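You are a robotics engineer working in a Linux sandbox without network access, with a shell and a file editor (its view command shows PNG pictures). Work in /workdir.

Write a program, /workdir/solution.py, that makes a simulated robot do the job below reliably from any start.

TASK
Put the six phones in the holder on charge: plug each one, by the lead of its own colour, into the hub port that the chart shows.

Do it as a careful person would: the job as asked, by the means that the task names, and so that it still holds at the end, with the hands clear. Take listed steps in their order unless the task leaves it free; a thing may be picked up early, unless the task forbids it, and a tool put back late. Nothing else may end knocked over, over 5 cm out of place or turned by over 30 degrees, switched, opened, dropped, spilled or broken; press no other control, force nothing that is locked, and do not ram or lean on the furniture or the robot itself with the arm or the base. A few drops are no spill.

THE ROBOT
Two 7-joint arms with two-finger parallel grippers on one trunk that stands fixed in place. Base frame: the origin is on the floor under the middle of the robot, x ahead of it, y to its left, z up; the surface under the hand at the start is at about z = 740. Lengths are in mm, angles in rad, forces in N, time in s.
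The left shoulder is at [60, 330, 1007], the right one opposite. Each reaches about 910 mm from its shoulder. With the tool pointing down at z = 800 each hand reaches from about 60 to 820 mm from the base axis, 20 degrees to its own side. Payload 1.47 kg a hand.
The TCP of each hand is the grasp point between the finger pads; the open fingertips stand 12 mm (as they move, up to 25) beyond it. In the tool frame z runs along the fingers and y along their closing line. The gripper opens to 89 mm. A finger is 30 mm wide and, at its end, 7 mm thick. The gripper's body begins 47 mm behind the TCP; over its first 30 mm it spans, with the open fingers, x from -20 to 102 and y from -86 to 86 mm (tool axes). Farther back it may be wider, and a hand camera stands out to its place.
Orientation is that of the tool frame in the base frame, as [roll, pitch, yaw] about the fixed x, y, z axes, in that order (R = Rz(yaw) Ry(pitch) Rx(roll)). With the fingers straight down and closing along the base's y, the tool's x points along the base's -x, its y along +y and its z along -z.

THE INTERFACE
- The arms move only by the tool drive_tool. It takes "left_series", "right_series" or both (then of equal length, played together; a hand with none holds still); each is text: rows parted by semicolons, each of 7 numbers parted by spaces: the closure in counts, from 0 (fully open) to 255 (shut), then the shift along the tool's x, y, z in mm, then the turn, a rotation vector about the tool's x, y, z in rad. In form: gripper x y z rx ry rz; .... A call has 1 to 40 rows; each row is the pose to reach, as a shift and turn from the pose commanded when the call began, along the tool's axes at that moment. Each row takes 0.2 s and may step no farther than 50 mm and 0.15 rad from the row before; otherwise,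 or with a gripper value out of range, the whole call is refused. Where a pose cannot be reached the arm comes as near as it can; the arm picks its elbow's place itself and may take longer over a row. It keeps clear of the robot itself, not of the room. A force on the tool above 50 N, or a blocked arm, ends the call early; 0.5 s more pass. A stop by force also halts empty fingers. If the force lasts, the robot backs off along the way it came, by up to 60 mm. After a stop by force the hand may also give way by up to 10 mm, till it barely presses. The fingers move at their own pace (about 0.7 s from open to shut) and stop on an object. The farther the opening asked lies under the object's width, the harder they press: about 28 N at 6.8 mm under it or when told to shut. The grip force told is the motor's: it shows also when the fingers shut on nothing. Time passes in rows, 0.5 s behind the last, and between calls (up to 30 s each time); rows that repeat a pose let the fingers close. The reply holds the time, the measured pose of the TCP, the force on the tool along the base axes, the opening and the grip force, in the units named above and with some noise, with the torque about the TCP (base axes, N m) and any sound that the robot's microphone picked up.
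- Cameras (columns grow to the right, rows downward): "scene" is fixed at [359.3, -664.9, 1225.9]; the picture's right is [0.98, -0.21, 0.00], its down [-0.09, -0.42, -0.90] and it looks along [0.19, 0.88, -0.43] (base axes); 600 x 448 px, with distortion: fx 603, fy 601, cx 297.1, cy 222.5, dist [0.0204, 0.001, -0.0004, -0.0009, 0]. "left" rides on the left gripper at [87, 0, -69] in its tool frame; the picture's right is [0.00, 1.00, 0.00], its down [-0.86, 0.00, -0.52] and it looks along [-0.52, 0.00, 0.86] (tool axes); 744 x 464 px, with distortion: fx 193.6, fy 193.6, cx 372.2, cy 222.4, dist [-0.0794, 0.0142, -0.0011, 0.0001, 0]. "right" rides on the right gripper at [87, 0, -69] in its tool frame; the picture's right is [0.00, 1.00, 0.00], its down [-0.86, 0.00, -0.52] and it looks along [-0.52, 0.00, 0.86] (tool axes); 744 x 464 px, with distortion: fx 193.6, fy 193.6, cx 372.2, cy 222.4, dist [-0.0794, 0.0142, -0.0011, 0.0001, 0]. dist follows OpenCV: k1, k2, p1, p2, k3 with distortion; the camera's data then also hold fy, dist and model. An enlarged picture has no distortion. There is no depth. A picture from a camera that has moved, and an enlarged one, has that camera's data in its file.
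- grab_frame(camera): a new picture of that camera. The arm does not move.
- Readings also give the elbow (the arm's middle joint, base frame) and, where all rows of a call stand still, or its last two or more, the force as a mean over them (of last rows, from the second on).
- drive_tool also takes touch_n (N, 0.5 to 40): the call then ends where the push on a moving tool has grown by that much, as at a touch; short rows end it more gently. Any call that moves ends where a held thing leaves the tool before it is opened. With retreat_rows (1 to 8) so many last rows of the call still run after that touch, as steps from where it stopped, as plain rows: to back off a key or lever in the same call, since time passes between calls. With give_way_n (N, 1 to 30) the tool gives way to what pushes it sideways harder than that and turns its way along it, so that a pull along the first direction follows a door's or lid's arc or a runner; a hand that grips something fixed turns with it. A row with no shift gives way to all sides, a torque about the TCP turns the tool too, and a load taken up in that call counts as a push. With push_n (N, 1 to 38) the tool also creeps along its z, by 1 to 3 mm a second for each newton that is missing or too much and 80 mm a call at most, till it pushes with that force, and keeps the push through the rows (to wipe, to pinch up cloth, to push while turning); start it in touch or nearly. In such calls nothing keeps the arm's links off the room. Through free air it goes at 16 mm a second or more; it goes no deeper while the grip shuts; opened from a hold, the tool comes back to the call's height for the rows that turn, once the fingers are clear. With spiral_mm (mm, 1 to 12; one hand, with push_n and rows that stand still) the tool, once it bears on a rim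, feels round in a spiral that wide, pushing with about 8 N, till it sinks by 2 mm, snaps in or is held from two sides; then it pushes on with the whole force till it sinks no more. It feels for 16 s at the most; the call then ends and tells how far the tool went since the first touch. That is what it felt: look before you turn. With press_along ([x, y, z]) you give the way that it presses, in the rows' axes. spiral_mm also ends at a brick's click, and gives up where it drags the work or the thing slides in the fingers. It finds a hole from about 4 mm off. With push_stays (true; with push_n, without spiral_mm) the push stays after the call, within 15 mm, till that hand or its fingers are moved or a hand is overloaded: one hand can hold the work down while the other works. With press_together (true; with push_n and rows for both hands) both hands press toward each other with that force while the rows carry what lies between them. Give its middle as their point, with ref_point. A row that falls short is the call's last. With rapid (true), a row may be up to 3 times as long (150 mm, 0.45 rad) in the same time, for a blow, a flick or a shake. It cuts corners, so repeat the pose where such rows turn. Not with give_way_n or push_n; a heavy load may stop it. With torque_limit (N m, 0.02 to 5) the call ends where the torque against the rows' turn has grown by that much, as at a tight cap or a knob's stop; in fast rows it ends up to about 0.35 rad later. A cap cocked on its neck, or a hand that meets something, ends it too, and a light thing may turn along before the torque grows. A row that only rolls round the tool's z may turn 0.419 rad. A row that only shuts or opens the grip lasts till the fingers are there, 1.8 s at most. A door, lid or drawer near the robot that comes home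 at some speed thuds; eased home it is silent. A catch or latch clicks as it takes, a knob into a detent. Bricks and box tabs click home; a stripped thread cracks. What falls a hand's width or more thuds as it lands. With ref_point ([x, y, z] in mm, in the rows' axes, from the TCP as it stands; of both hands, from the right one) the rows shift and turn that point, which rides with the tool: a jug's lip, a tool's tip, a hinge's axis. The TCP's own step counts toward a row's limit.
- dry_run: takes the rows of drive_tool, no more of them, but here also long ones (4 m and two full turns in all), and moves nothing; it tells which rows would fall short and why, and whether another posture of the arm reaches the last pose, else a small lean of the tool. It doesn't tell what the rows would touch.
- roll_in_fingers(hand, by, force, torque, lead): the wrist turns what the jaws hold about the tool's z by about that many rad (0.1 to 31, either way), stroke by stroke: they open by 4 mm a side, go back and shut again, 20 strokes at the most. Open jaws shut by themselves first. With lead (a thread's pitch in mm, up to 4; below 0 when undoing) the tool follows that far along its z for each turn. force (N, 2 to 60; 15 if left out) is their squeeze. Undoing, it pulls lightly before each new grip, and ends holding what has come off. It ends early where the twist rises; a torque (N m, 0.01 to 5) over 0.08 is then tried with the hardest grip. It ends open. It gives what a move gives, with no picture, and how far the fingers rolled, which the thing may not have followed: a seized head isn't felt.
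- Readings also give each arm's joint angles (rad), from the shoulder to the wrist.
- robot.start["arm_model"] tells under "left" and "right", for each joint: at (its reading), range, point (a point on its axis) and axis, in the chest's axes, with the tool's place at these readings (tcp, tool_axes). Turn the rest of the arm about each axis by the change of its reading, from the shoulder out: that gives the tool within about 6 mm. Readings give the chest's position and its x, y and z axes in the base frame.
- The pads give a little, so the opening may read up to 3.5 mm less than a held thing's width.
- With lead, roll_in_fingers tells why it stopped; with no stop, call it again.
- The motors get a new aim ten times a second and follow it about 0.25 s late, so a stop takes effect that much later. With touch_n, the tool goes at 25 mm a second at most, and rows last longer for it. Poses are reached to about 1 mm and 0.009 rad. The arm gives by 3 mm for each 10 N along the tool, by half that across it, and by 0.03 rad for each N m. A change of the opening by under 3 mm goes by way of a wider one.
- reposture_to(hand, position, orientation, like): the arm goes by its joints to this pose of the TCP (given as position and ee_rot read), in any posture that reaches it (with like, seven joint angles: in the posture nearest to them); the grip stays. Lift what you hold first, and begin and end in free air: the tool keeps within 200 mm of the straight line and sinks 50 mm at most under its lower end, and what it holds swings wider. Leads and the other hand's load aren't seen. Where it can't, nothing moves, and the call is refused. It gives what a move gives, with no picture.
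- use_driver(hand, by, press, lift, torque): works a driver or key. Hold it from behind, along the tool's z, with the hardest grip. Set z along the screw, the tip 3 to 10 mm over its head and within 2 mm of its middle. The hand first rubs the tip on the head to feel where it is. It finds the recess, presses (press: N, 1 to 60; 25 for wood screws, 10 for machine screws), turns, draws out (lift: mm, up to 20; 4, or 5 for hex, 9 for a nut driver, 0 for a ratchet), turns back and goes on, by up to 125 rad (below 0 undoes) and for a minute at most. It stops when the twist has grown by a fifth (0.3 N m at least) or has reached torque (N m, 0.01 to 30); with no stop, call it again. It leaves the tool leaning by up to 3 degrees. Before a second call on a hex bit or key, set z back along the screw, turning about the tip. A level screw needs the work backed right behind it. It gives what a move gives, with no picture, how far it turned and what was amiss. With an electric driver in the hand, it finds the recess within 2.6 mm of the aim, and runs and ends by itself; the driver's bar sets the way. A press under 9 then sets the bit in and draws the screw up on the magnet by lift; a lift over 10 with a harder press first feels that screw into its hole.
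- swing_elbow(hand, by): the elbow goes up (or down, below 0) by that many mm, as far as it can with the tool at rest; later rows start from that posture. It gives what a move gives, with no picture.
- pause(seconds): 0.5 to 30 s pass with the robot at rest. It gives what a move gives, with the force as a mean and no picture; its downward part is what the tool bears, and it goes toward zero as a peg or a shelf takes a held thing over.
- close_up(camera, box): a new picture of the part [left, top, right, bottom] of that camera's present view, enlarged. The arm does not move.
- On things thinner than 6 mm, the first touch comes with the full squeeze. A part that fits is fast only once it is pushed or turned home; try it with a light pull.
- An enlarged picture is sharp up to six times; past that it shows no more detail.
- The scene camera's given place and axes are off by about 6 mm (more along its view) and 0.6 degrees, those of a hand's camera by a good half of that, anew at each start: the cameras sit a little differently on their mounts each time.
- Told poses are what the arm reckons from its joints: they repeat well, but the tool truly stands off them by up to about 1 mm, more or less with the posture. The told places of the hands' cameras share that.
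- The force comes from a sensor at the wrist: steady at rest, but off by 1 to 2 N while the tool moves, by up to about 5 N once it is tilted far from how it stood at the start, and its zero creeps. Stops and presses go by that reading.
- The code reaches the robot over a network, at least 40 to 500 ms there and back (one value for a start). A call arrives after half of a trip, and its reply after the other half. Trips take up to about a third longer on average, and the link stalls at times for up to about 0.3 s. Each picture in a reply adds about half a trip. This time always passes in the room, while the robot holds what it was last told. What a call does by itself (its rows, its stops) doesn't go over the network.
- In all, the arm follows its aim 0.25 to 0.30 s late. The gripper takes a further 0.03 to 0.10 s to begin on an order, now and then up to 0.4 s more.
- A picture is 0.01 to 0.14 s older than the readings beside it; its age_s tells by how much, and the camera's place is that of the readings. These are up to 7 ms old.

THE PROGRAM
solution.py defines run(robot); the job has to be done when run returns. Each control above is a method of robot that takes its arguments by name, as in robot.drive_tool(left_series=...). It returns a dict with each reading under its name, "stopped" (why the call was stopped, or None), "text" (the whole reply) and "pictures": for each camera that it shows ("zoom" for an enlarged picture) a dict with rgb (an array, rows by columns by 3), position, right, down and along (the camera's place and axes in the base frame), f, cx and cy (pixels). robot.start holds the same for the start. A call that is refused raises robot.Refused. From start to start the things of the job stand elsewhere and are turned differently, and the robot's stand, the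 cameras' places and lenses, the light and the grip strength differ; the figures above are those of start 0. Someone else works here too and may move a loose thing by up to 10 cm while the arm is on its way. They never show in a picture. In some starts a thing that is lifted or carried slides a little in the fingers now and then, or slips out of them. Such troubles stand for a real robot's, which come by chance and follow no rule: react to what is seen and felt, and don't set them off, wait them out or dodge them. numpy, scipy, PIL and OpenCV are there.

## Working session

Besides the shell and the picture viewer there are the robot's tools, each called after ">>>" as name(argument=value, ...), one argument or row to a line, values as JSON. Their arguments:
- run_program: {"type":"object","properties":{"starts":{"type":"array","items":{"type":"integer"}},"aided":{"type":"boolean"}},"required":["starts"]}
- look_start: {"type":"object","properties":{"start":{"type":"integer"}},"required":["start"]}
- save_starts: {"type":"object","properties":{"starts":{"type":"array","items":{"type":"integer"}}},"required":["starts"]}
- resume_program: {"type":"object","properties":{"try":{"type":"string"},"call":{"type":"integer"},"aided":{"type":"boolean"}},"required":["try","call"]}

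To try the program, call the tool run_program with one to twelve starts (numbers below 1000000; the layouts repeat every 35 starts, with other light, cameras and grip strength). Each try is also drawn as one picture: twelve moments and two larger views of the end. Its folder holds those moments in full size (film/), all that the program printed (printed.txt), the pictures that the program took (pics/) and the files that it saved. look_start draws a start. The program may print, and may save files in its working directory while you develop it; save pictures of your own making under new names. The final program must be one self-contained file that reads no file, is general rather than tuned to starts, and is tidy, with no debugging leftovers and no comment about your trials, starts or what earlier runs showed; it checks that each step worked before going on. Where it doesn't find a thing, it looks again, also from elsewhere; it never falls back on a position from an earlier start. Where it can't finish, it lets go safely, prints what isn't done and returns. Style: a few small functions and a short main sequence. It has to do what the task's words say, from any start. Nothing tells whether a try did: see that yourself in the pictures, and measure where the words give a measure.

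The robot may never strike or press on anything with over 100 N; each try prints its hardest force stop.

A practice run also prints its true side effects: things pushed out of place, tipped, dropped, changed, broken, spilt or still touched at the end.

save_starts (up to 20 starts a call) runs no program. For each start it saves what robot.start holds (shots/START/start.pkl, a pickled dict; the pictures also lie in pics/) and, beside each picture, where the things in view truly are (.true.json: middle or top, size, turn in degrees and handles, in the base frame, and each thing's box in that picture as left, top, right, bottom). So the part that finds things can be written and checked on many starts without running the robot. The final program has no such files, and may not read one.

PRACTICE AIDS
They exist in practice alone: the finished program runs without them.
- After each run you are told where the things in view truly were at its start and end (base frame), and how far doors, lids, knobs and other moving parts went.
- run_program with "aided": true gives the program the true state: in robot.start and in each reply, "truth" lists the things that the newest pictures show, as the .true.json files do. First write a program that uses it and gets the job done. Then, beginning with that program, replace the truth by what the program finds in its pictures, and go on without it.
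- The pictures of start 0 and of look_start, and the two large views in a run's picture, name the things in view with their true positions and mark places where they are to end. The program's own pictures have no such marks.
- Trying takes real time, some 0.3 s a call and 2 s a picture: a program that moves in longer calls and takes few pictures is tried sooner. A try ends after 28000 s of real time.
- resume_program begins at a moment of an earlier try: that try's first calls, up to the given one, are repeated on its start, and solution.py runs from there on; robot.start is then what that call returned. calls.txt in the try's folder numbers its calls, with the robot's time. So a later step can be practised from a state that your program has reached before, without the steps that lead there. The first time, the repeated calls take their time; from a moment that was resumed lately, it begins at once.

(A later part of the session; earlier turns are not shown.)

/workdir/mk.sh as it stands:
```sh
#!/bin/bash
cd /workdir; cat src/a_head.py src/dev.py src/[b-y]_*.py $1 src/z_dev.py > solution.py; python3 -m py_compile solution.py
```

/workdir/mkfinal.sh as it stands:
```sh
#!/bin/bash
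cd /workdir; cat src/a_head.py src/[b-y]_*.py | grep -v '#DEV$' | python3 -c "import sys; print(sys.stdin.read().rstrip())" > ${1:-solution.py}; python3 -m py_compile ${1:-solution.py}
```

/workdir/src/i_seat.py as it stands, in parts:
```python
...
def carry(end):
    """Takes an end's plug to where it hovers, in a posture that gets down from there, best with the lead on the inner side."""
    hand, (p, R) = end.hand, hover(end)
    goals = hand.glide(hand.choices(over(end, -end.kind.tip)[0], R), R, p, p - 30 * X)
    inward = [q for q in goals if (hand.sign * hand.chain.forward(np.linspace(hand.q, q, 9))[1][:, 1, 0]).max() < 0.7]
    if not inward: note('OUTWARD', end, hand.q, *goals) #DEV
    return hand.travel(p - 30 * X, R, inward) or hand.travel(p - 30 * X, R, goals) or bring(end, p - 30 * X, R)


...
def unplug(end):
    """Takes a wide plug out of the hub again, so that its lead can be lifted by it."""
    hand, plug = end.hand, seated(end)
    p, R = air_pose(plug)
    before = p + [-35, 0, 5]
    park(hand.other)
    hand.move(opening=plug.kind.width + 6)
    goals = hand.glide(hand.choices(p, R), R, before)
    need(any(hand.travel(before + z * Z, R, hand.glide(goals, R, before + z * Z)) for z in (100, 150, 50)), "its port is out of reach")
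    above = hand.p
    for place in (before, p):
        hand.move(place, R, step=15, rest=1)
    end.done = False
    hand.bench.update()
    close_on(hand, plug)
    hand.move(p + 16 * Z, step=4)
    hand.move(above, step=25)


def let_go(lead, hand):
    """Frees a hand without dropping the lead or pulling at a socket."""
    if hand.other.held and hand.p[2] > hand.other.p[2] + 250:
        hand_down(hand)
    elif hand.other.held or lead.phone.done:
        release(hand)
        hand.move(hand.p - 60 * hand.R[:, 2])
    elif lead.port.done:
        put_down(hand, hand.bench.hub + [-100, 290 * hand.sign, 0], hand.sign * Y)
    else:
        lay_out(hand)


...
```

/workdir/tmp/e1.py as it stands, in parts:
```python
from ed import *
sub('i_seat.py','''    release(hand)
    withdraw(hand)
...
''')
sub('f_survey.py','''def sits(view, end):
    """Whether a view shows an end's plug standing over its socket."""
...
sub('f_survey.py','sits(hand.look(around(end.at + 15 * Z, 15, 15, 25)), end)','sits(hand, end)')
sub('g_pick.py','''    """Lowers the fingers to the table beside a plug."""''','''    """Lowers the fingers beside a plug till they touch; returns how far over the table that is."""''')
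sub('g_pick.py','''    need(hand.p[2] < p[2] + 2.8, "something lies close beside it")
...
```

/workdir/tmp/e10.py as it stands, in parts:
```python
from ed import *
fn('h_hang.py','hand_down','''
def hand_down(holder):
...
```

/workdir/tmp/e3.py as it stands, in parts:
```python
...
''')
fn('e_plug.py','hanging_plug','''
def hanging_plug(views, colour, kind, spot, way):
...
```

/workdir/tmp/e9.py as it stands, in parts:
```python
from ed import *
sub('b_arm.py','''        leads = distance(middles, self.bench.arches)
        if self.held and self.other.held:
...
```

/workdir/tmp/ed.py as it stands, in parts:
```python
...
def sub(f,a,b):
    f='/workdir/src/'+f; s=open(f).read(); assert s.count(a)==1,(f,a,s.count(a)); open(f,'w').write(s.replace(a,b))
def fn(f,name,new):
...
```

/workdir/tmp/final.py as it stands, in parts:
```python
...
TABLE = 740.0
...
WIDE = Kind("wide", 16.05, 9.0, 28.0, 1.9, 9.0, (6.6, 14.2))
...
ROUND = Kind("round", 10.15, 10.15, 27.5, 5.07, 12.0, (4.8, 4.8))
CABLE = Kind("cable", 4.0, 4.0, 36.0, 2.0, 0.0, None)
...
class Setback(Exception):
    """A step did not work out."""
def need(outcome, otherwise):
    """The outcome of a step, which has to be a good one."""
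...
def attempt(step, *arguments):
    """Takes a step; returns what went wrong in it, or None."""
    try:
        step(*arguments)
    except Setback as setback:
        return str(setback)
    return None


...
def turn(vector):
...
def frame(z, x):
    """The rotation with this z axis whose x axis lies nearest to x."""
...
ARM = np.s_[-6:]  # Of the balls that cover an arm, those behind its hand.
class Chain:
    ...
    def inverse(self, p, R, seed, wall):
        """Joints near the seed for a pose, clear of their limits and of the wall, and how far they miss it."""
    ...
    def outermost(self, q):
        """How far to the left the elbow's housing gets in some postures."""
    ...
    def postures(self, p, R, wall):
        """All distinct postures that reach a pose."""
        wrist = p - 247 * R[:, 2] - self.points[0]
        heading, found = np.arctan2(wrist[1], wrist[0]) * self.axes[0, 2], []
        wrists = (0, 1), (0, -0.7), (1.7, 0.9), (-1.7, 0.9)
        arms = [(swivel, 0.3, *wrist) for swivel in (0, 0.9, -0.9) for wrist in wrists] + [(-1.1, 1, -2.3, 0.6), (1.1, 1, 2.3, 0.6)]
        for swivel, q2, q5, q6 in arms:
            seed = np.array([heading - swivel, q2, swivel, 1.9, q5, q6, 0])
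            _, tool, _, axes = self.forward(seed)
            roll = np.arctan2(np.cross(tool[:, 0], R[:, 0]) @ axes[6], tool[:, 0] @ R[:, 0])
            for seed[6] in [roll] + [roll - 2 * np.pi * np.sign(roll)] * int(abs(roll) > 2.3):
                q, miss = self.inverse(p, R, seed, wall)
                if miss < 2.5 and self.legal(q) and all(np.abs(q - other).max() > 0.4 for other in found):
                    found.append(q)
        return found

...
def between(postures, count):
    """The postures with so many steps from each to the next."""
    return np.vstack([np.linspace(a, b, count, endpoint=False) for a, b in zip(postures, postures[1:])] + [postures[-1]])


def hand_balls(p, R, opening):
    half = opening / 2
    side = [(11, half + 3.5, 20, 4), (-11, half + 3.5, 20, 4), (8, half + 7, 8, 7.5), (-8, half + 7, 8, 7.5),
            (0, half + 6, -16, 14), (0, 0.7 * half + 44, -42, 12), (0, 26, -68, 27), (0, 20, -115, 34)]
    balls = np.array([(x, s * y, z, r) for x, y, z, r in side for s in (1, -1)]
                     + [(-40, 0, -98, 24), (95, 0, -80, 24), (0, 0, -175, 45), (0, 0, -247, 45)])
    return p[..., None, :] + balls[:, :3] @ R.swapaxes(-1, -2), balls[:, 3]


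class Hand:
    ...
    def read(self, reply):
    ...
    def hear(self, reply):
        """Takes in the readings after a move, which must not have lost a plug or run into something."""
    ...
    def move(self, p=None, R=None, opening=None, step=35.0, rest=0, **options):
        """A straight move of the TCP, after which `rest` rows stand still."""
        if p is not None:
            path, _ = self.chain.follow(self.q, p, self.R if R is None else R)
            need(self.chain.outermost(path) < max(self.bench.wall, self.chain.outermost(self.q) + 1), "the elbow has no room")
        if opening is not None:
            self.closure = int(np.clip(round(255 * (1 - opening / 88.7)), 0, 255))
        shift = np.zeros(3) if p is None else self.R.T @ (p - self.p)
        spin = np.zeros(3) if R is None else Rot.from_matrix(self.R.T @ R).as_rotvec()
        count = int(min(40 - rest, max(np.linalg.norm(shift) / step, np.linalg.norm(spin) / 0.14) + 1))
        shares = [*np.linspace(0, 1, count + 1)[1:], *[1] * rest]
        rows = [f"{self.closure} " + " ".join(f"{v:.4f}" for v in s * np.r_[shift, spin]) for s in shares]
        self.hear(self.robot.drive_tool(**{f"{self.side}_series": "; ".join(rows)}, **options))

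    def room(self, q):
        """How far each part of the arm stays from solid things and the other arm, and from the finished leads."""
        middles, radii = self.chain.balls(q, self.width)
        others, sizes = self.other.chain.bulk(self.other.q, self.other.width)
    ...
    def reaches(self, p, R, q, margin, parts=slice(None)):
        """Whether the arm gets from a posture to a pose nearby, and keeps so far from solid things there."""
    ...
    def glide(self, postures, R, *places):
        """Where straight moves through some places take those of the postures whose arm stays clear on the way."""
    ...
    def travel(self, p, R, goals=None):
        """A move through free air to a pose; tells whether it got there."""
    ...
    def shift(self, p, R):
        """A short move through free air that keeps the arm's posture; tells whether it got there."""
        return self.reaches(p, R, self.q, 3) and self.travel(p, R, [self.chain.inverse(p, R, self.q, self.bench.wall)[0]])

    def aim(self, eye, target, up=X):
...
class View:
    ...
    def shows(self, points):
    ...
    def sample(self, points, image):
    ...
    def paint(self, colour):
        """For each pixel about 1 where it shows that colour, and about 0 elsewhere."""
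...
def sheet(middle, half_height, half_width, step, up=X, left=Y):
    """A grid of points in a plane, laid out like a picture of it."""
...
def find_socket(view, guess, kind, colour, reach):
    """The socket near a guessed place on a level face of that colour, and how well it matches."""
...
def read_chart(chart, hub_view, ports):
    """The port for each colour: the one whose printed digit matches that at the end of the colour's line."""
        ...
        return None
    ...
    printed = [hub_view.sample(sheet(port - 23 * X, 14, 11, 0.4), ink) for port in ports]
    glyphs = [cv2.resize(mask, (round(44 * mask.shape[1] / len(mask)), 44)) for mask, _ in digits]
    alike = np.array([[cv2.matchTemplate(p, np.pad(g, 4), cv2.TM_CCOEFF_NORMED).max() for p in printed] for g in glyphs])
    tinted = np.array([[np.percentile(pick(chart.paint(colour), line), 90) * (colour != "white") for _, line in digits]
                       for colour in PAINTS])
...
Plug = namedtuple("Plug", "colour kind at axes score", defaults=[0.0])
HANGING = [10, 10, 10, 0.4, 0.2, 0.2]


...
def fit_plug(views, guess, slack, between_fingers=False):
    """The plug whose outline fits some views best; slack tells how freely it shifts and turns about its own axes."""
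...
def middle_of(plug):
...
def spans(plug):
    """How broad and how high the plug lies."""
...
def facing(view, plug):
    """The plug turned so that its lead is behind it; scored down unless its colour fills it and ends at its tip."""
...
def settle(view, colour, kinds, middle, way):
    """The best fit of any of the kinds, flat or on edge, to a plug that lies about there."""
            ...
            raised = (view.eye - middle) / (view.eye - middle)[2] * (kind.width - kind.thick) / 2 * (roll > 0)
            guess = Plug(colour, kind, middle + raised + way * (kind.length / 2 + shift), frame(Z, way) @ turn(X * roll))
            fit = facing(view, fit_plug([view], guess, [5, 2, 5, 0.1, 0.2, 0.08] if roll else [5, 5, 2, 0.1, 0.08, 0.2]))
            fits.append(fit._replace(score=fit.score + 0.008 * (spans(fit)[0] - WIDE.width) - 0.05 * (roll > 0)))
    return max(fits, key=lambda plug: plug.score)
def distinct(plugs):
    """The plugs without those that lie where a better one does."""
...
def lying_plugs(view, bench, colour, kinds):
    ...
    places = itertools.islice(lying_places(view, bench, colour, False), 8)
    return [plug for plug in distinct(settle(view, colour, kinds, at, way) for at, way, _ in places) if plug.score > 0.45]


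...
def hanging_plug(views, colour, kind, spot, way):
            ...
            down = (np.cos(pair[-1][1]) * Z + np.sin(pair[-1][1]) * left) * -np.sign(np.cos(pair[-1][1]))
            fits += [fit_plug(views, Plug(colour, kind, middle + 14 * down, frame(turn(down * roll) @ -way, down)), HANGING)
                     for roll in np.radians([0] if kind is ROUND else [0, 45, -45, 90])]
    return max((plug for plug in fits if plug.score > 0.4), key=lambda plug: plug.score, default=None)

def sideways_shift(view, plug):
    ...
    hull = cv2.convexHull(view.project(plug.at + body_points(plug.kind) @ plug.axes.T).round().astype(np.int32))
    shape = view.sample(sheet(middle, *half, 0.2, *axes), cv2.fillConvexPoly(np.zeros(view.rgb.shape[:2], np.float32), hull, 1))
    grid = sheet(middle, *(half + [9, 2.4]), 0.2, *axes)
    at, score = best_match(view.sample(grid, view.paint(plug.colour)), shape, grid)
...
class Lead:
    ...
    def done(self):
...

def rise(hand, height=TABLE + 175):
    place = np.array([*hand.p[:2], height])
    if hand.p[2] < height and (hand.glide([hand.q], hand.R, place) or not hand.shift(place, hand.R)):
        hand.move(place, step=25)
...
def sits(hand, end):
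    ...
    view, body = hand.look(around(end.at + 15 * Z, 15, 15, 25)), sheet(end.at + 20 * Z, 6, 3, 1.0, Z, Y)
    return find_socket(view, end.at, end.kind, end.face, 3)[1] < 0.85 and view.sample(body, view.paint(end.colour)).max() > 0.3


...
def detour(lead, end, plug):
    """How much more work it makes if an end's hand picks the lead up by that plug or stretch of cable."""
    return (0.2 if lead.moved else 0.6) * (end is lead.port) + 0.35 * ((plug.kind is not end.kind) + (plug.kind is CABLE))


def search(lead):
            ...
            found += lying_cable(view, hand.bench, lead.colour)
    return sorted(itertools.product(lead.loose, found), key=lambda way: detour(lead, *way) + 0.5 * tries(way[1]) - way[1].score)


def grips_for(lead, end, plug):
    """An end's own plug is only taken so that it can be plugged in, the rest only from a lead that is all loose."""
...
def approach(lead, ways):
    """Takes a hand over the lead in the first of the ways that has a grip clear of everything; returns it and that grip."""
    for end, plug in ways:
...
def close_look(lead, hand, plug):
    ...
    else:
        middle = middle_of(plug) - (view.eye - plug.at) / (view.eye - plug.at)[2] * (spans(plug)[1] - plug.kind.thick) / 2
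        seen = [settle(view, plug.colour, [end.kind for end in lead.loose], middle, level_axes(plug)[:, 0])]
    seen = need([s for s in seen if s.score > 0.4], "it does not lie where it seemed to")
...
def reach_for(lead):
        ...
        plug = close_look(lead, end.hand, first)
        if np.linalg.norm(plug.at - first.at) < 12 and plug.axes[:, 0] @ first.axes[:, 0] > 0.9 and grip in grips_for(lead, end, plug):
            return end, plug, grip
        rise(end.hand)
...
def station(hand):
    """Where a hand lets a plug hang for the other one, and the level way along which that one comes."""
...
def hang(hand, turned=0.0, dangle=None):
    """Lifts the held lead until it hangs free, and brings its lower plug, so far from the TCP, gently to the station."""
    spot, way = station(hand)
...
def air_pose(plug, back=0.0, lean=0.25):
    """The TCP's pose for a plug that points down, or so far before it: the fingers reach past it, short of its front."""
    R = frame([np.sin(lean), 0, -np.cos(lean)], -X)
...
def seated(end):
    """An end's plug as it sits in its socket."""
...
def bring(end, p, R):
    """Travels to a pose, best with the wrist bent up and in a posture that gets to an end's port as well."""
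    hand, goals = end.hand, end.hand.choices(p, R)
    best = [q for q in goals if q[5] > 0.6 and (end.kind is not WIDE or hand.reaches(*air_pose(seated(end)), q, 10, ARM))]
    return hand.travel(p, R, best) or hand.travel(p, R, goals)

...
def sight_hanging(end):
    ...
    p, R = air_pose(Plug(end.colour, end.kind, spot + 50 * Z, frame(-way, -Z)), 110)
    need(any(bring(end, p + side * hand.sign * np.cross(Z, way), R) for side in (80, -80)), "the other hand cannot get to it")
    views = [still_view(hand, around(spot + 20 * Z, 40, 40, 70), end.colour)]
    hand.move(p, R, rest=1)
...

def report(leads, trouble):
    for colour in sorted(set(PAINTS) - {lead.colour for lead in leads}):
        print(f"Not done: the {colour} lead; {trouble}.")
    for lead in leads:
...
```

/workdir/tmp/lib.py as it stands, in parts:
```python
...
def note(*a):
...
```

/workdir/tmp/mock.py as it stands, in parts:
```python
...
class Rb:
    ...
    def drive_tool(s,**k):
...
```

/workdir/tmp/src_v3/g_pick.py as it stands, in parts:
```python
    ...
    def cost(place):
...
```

```bash
cd /workdir && export PYTHONPATH=$PYTHONPATH:/workdir:/workdir/tmp && python3 - <<'EOF'
from ed import *
def top(f,text):
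    f='/workdir/src/'+f; s=open(f).read(); open(f,'w').write(text+s)
def head(f,title): top(f,f'# ---- {title} '+'-'*(113-len(title))+'\n\n')
top('a_head.py','''"""Puts six phones on charge, each by the lead of its colour and in the hub port that the chart shows.

The hand cameras find the hub, the phones and the chart. For each lead the hand on its side picks up the small plug
and lifts it until the wide plug hangs free. The other hand takes that one in the air and plugs it into the hub, and
then the first plugs the phone in. A plug counts as seated once it has snapped in and has not popped out again.
A step that fails raises Setback, and the next one is chosen from what the hands then hold.
"""
''')
head('b_arm.py','The arms'); head('c_view.py','Pictures'); head('d_bench.py','The bench'); head('d_hub.py','Seeing the hub, the phones and the chart')
head('e_plug.py','Seeing plugs'); head('f_lead.py','The leads'); head('f_survey.py','Looking round'); head('g_pick.py','Picking a lead up')
head('h_hang.py','Passing a lead from hand to hand'); head('i_seat.py','Plugging in')
sub('a_head.py','''    except Setback as setback:
        note('SETBACK', setback) #DEV
''','''    except (Setback, ValueError, cv2.error) as setback:  # A fit that breaks down is a setback like any other.
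        note('SETBACK' if isinstance(setback, Setback) else 'ERROR ' + __import__('traceback').format_exc(), setback) #DEV
''')
sub('b_arm.py','''        arms = [(swivel, 0.3, *wrist) for swivel in (0, 0.9, -0.9) for wrist in wrists] + [(-1.1, 1, -2.3, 0.6), (1.1, 1, 2.3, 0.6)]
        for swivel, q2, q5, q6 in arms:
''','''        arms = [(swivel, 0.3, *wrist) for swivel in (0, 0.9, -0.9) for wrist in wrists]
        for swivel, q2, q5, q6 in arms + [(-1.1, 1, -2.3, 0.6), (1.1, 1, 2.3, 0.6)]:
''')
sub('b_arm.py','''    return np.vstack([np.linspace(a, b, count, endpoint=False) for a, b in zip(postures, postures[1:])] + [postures[-1]])
''','''    legs = [np.linspace(a, b, count, endpoint=False) for a, b in zip(postures, postures[1:])]
    return np.vstack([*legs, postures[-1]])
''')
sub('b_arm.py','''            need(self.chain.outermost(path) < max(self.bench.wall, self.chain.outermost(self.q) + 1), "the elbow has no room")
''','''            limit = max(self.bench.wall, self.chain.outermost(self.q) + 1)
            need(self.chain.outermost(path) < limit, "the elbow has no room")
''')
sub('b_arm.py','''        self.hear(self.robot.drive_tool(**{f"{self.side}_series": "; ".join(rows)}, **options))
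''','''        try:
            self.hear(self.robot.drive_tool(**{f"{self.side}_series": "; ".join(rows)}, **options))
        except self.robot.Refused as refusal:
            raise Setback("a move was refused") from refusal
''')
sub('b_arm.py','''        return self.reaches(p, R, self.q, 3) and self.travel(p, R, [self.chain.inverse(p, R, self.q, self.bench.wall)[0]])
''','''        goal, _ = self.chain.inverse(p, R, self.q, self.bench.wall)
        return self.reaches(p, R, self.q, 3) and self.travel(p, R, [goal])
''')
sub('b_arm.py','''def hand_balls(p, R, opening):
''','''def hand_balls(p, R, opening):
    """Middles and radii of balls that cover the fingers, the gripper, its camera and the wrist."""
''')
sub('d_hub.py','''    glyphs = [cv2.resize(mask, (round(44 * mask.shape[1] / len(mask)), 44)) for mask, _ in digits]
    alike = np.array([[cv2.matchTemplate(p, np.pad(g, 4), cv2.TM_CCOEFF_NORMED).max() for p in printed] for g in glyphs])
''','''    glyphs = [np.pad(cv2.resize(mask, (round(44 * mask.shape[1] / len(mask)), 44)), 4) for mask, _ in digits]
    alike = np.array([[cv2.matchTemplate(p, glyph, cv2.TM_CCOEFF_NORMED).max() for p in printed] for glyph in glyphs])
''')
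sub('e_plug.py','''            guess = Plug(colour, kind, middle + raised + way * (kind.length / 2 + shift), frame(Z, way) @ turn(X * roll))
            fit = facing(view, fit_plug([view], guess, [5, 2, 5, 0.1, 0.2, 0.08] if roll else [5, 5, 2, 0.1, 0.08, 0.2]))
''','''            at, axes = middle + raised + way * (kind.length / 2 + shift), frame(Z, way) @ turn(X * roll)
            fit = facing(view, fit_plug([view], Plug(colour, kind, at, axes), ON_EDGE if roll else LYING))
''')
sub('e_plug.py','''HANGING = [10, 10, 10, 0.4, 0.2, 0.2]
''','''# How freely a fit may shift a plug along those axes and turn it about them.
LYING, ON_EDGE, HANGING = [5, 5, 2, 0.1, 0.08, 0.2], [5, 2, 5, 0.1, 0.2, 0.08], [10, 10, 10, 0.4, 0.2, 0.2]
''')
sub('e_plug.py','''    return [plug for plug in distinct(settle(view, colour, kinds, at, way) for at, way, _ in places) if plug.score > 0.45]
''','''    plugs = distinct(settle(view, colour, kinds, at, way) for at, way, _ in places)
    return [plug for plug in plugs if plug.score > 0.45]
''')
sub('e_plug.py','''            fits += [fit_plug(views, Plug(colour, kind, middle + 14 * down, frame(turn(down * roll) @ -way, down)), HANGING)
                     for roll in np.radians([0] if kind is ROUND else [0, 45, -45, 90])]
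''','''            for roll in np.radians([0] if kind is ROUND else [0, 45, -45, 90]):
                guess = Plug(colour, kind, middle + 14 * down, frame(turn(down * roll) @ -way, down))
                fits.append(fit_plug(views, guess, HANGING))
''')
sub('e_plug.py','''    shape = view.sample(sheet(middle, *half, 0.2, *axes), cv2.fillConvexPoly(np.zeros(view.rgb.shape[:2], np.float32), hull, 1))
''','''    mask = cv2.fillConvexPoly(np.zeros(view.rgb.shape[:2], np.float32), hull, 1)
    shape = view.sample(sheet(middle, *half, 0.2, *axes), mask)
''')
sub('f_survey.py','''    return find_socket(view, end.at, end.kind, end.face, 3)[1] < 0.85 and view.sample(body, view.paint(end.colour)).max() > 0.3
''','''    covered = find_socket(view, end.at, end.kind, end.face, 3)[1] < 0.85
    return covered and view.sample(body, view.paint(end.colour)).max() > 0.3
''')
sub('f_survey.py','''def rise(hand, height=TABLE + 175):
''','''def rise(hand, height=TABLE + 175):
    """Takes the hand straight up to a height, unless it is higher."""
''')
sub('g_pick.py','''    return (0.2 if lead.moved else 0.6) * (end is lead.port) + 0.35 * ((plug.kind is not end.kind) + (plug.kind is CABLE))
''','''    makeshift = (plug.kind is not end.kind) + (plug.kind is CABLE)
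    return (0.2 if lead.moved else 0.6) * (end is lead.port) + 0.35 * makeshift
''')
sub('g_pick.py','''    return sorted(itertools.product(lead.loose, found), key=lambda way: detour(lead, *way) + 0.5 * tries(way[1]) - way[1].score)
''','''    cost = lambda end, plug: detour(lead, end, plug) + 0.5 * tries(plug) - plug.score
    return sorted(itertools.product(lead.loose, found), key=lambda way: cost(*way))
''')
sub('g_pick.py','''"""Takes a hand over the lead in the first of the ways that has a grip clear of everything; returns it and that grip."""''','''"""Takes a hand over the lead in the first of the ways that has a clear grip; returns that way and the grip."""''')
sub('g_pick.py','''        middle = middle_of(plug) - (view.eye - plug.at) / (view.eye - plug.at)[2] * (spans(plug)[1] - plug.kind.thick) / 2
''','''        sight = view.eye - plug.at
        middle = middle_of(plug) - sight / sight[2] * (spans(plug)[1] - plug.kind.thick) / 2
''')
sub('g_pick.py','''        if np.linalg.norm(plug.at - first.at) < 12 and plug.axes[:, 0] @ first.axes[:, 0] > 0.9 and grip in grips_for(lead, end, plug):
''','''        as_seen = np.linalg.norm(plug.at - first.at) < 12 and plug.axes[:, 0] @ first.axes[:, 0] > 0.9
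        if as_seen and grip in grips_for(lead, end, plug):
''')
sub('h_hang.py','''"""Lifts the held lead until it hangs free, and brings its lower plug, so far from the TCP, gently to the station."""''','''"""Lifts the held lead until it hangs free, and eases its lower plug, so far from the TCP, to the station."""''')
sub('h_hang.py','''"""The TCP's pose for a plug that points down, or so far before it: the fingers reach past it, short of its front."""''','''"""The TCP's pose for a plug that points down, or so far before it; the fingers stay short of its front."""''')
sub('h_hang.py','''    best = [q for q in goals if q[5] > 0.6 and (end.kind is not WIDE or hand.reaches(*air_pose(seated(end)), q, 10, ARM))]
''','''    gets_on = lambda q: end.kind is not WIDE or hand.reaches(*air_pose(seated(end)), q, 10, ARM)
    best = [q for q in goals if q[5] > 0.6 and gets_on(q)]
''')
sub('h_hang.py','''    need(any(bring(end, p + side * hand.sign * np.cross(Z, way), R) for side in (80, -80)), "the other hand cannot get to it")
''','''    aside = 80 * hand.sign * np.cross(Z, way)
    need(bring(end, p + aside, R) or bring(end, p - aside, R), "the other hand cannot get to it")
''')
sub('i_seat.py','''"""Takes an end's plug to where it hovers, in a posture that gets down from there, best with the lead on the inner side."""''','''"""Takes an end's plug to where it hovers, in a posture that gets down from there, best with the lead inward."""''')
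sub('i_seat.py','''    need(any(hand.travel(before + z * Z, R, hand.glide(goals, R, before + z * Z)) for z in (100, 150, 50)), "its port is out of reach")
''','''    gets_to = lambda place: hand.travel(place, R, hand.glide(goals, R, place))
    need(any(gets_to(before + z * Z) for z in (100, 150, 50)), "its port is out of reach")
''')
# the steps of the job get a file of their own
s=open('/workdir/src/i_seat.py').read(); i=s.index('def let_go(')
open('/workdir/src/i_seat.py','w').write(s[:i]); top('y_main.py',s[i:]); head('y_main.py','The job')
sub('y_main.py','''def report(leads, trouble):
''','''def report(leads, trouble):
    """Prints what is not done."""
''')
EOF
./mkfinal.sh tmp/final.py; wc tmp/final.py; awk 'length>120{print FILENAME":"FNR": "length": "$0}' tmp/final.py; ./mk.sh; sed -n 1,30p tmp/final.py; grep -n -B3 -A3 "^# ----" tmp/final.py | sed -n 1,30p | cut -c1-130
```

```text
 1495  9841 72739 tmp/final.py
tmp/final.py:67: 121: # ---- The arms ---------------------------------------------------------------------------------------------------------
tmp/final.py:355: 121: # ---- Pictures ---------------------------------------------------------------------------------------------------------
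tmp/final.py:430: 121: # ---- The bench --------------------------------------------------------------------------------------------------------
tmp/final.py:476: 121: # ---- Seeing the hub, the phones and the chart -------------------------------------------------------------------------
tmp/final.py:595: 121: # ---- Seeing plugs -----------------------------------------------------------------------------------------------------
tmp/final.py:800: 121: # ---- The leads --------------------------------------------------------------------------------------------------------
tmp/final.py:830: 121: # ---- Looking round ----------------------------------------------------------------------------------------------------
tmp/final.py:930: 121: # ---- Picking a lead up ------------------------------------------------------------------------------------------------
tmp/final.py:1070: 121: # ---- Passing a lead from hand to hand ---------------------------------------------------------------------------------
tmp/final.py:1247: 121: # ---- Plugging in ------------------------------------------------------------------------------------------------------
tmp/final.py:1413: 121: # ---- The job ----------------------------------------------------------------------------------------------------------
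"""Puts six phones on charge, each by the lead of its colour and in the hub port that the chart shows.

The hand cameras find the hub, the phones and the chart. For each lead the hand on its side picks up the small plug
and lifts it until the wide plug hangs free. The other hand takes that one in the air and plugs it into the hub, and
then the first plugs the phone in. A plug counts as seated once it has snapped in and has not popped out again.
A step that fails raises Setback, and the next one is chosen from what the hands then hold.
"""
import itertools
from collections import namedtuple

import cv2
import numpy as np
from scipy.optimize import least_squares, linear_sum_assignment
from scipy.spatial.transform import Rotation as Rot

X, Y, Z = np.eye(3)
TABLE = 740.0
PAINTS = {"red": (0.62, 0.17, 0.15), "blue": (0.16, 0.28, 0.54), "green": (0.19, 0.47, 0.27),
          "yellow": (0.88, 0.71, 0.13), "purple": (0.52, 0.35, 0.75), "white": (1.0, 1.0, 1.0)}

# A plug: width, thickness and length of its body, radius of its edges, length of its tip, size of its socket.
Kind = namedtuple("Kind", "name width thick length radius tip socket")
WIDE = Kind("wide", 16.05, 9.0, 28.0, 1.9, 9.0, (6.6, 14.2))
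FLAT = Kind("flat", 13.1, 8.0, 26.0, 1.9, 7.0, (5.0, 10.5))
ROUND = Kind("round", 10.15, 10.15, 27.5, 5.07, 12.0, (4.8, 4.8))
CABLE = Kind("cable", 4.0, 4.0, 36.0, 2.0, 0.0, None)
STEPS, MISSES, ROUNDS = 20, 8, 2  # A lead gets so many steps or misses in a row, and so many such rounds.
BEVEL = 1.8
PORTS = np.outer(85 - 34 * np.arange(6), Y)

64-    return np.column_stack([x, np.cross(z, x), z])
65-
66-
67:# ---- The arms ---------------------------------------------------------------------------------------------------------
68-
69-ARM = np.s_[-6:]  # Of the balls that cover an arm, those behind its hand.
70-
--
352-        return View(reply["pictures"]["zoom"], self)
353-
354-
355:# ---- Pictures ---------------------------------------------------------------------------------------------------------
356-
357-class View:
358-    """A picture of a hand's camera, placed with the correction of that camera's mount."""
--
427-    return middle + np.array(list(itertools.product(*[(-h, h) for h in half])))
428-
429-
430:# ---- The bench --------------------------------------------------------------------------------------------------------
431-
432-def distance(points, boxes):
433-    """How far points lie from the nearest of some boxes; below zero within one."""
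--
473-        return at if resting and distance(np.linspace(at + 3 * Z, eye, 80), self.boxes).min() > 0 else None
474-
475-
476:# ---- Seeing the hub, the phones and the chart -------------------------------------------------------------------------
477-
478-def find_hub(view):
```

```bash
cd /workdir && export PYTHONPATH=$PYTHONPATH:/workdir:/workdir/tmp && sed -i '/^# ---- /s/-$//' src/*.py && ./mkfinal.sh tmp/final.py && awk 'length>120' tmp/final.py | wc -l && ./mk.sh && timeout 400 python3 tmp/mock.py 14 red blue log | grep -E "^withdraw|SHORT|ERROR|^[0-9]|^    [a-z]" | cut -c1-200; rm -rf tmp/src_v63; cp -r src tmp/src_v63
```

```text
0
withdraw right 1 0
withdraw left 0.6 0.8
withdraw right 1 0
SHORT withdraw
14 [393.  80.] calls 129
    red gap 75  taut 281 out -27 ['SHORT withdraw']
```

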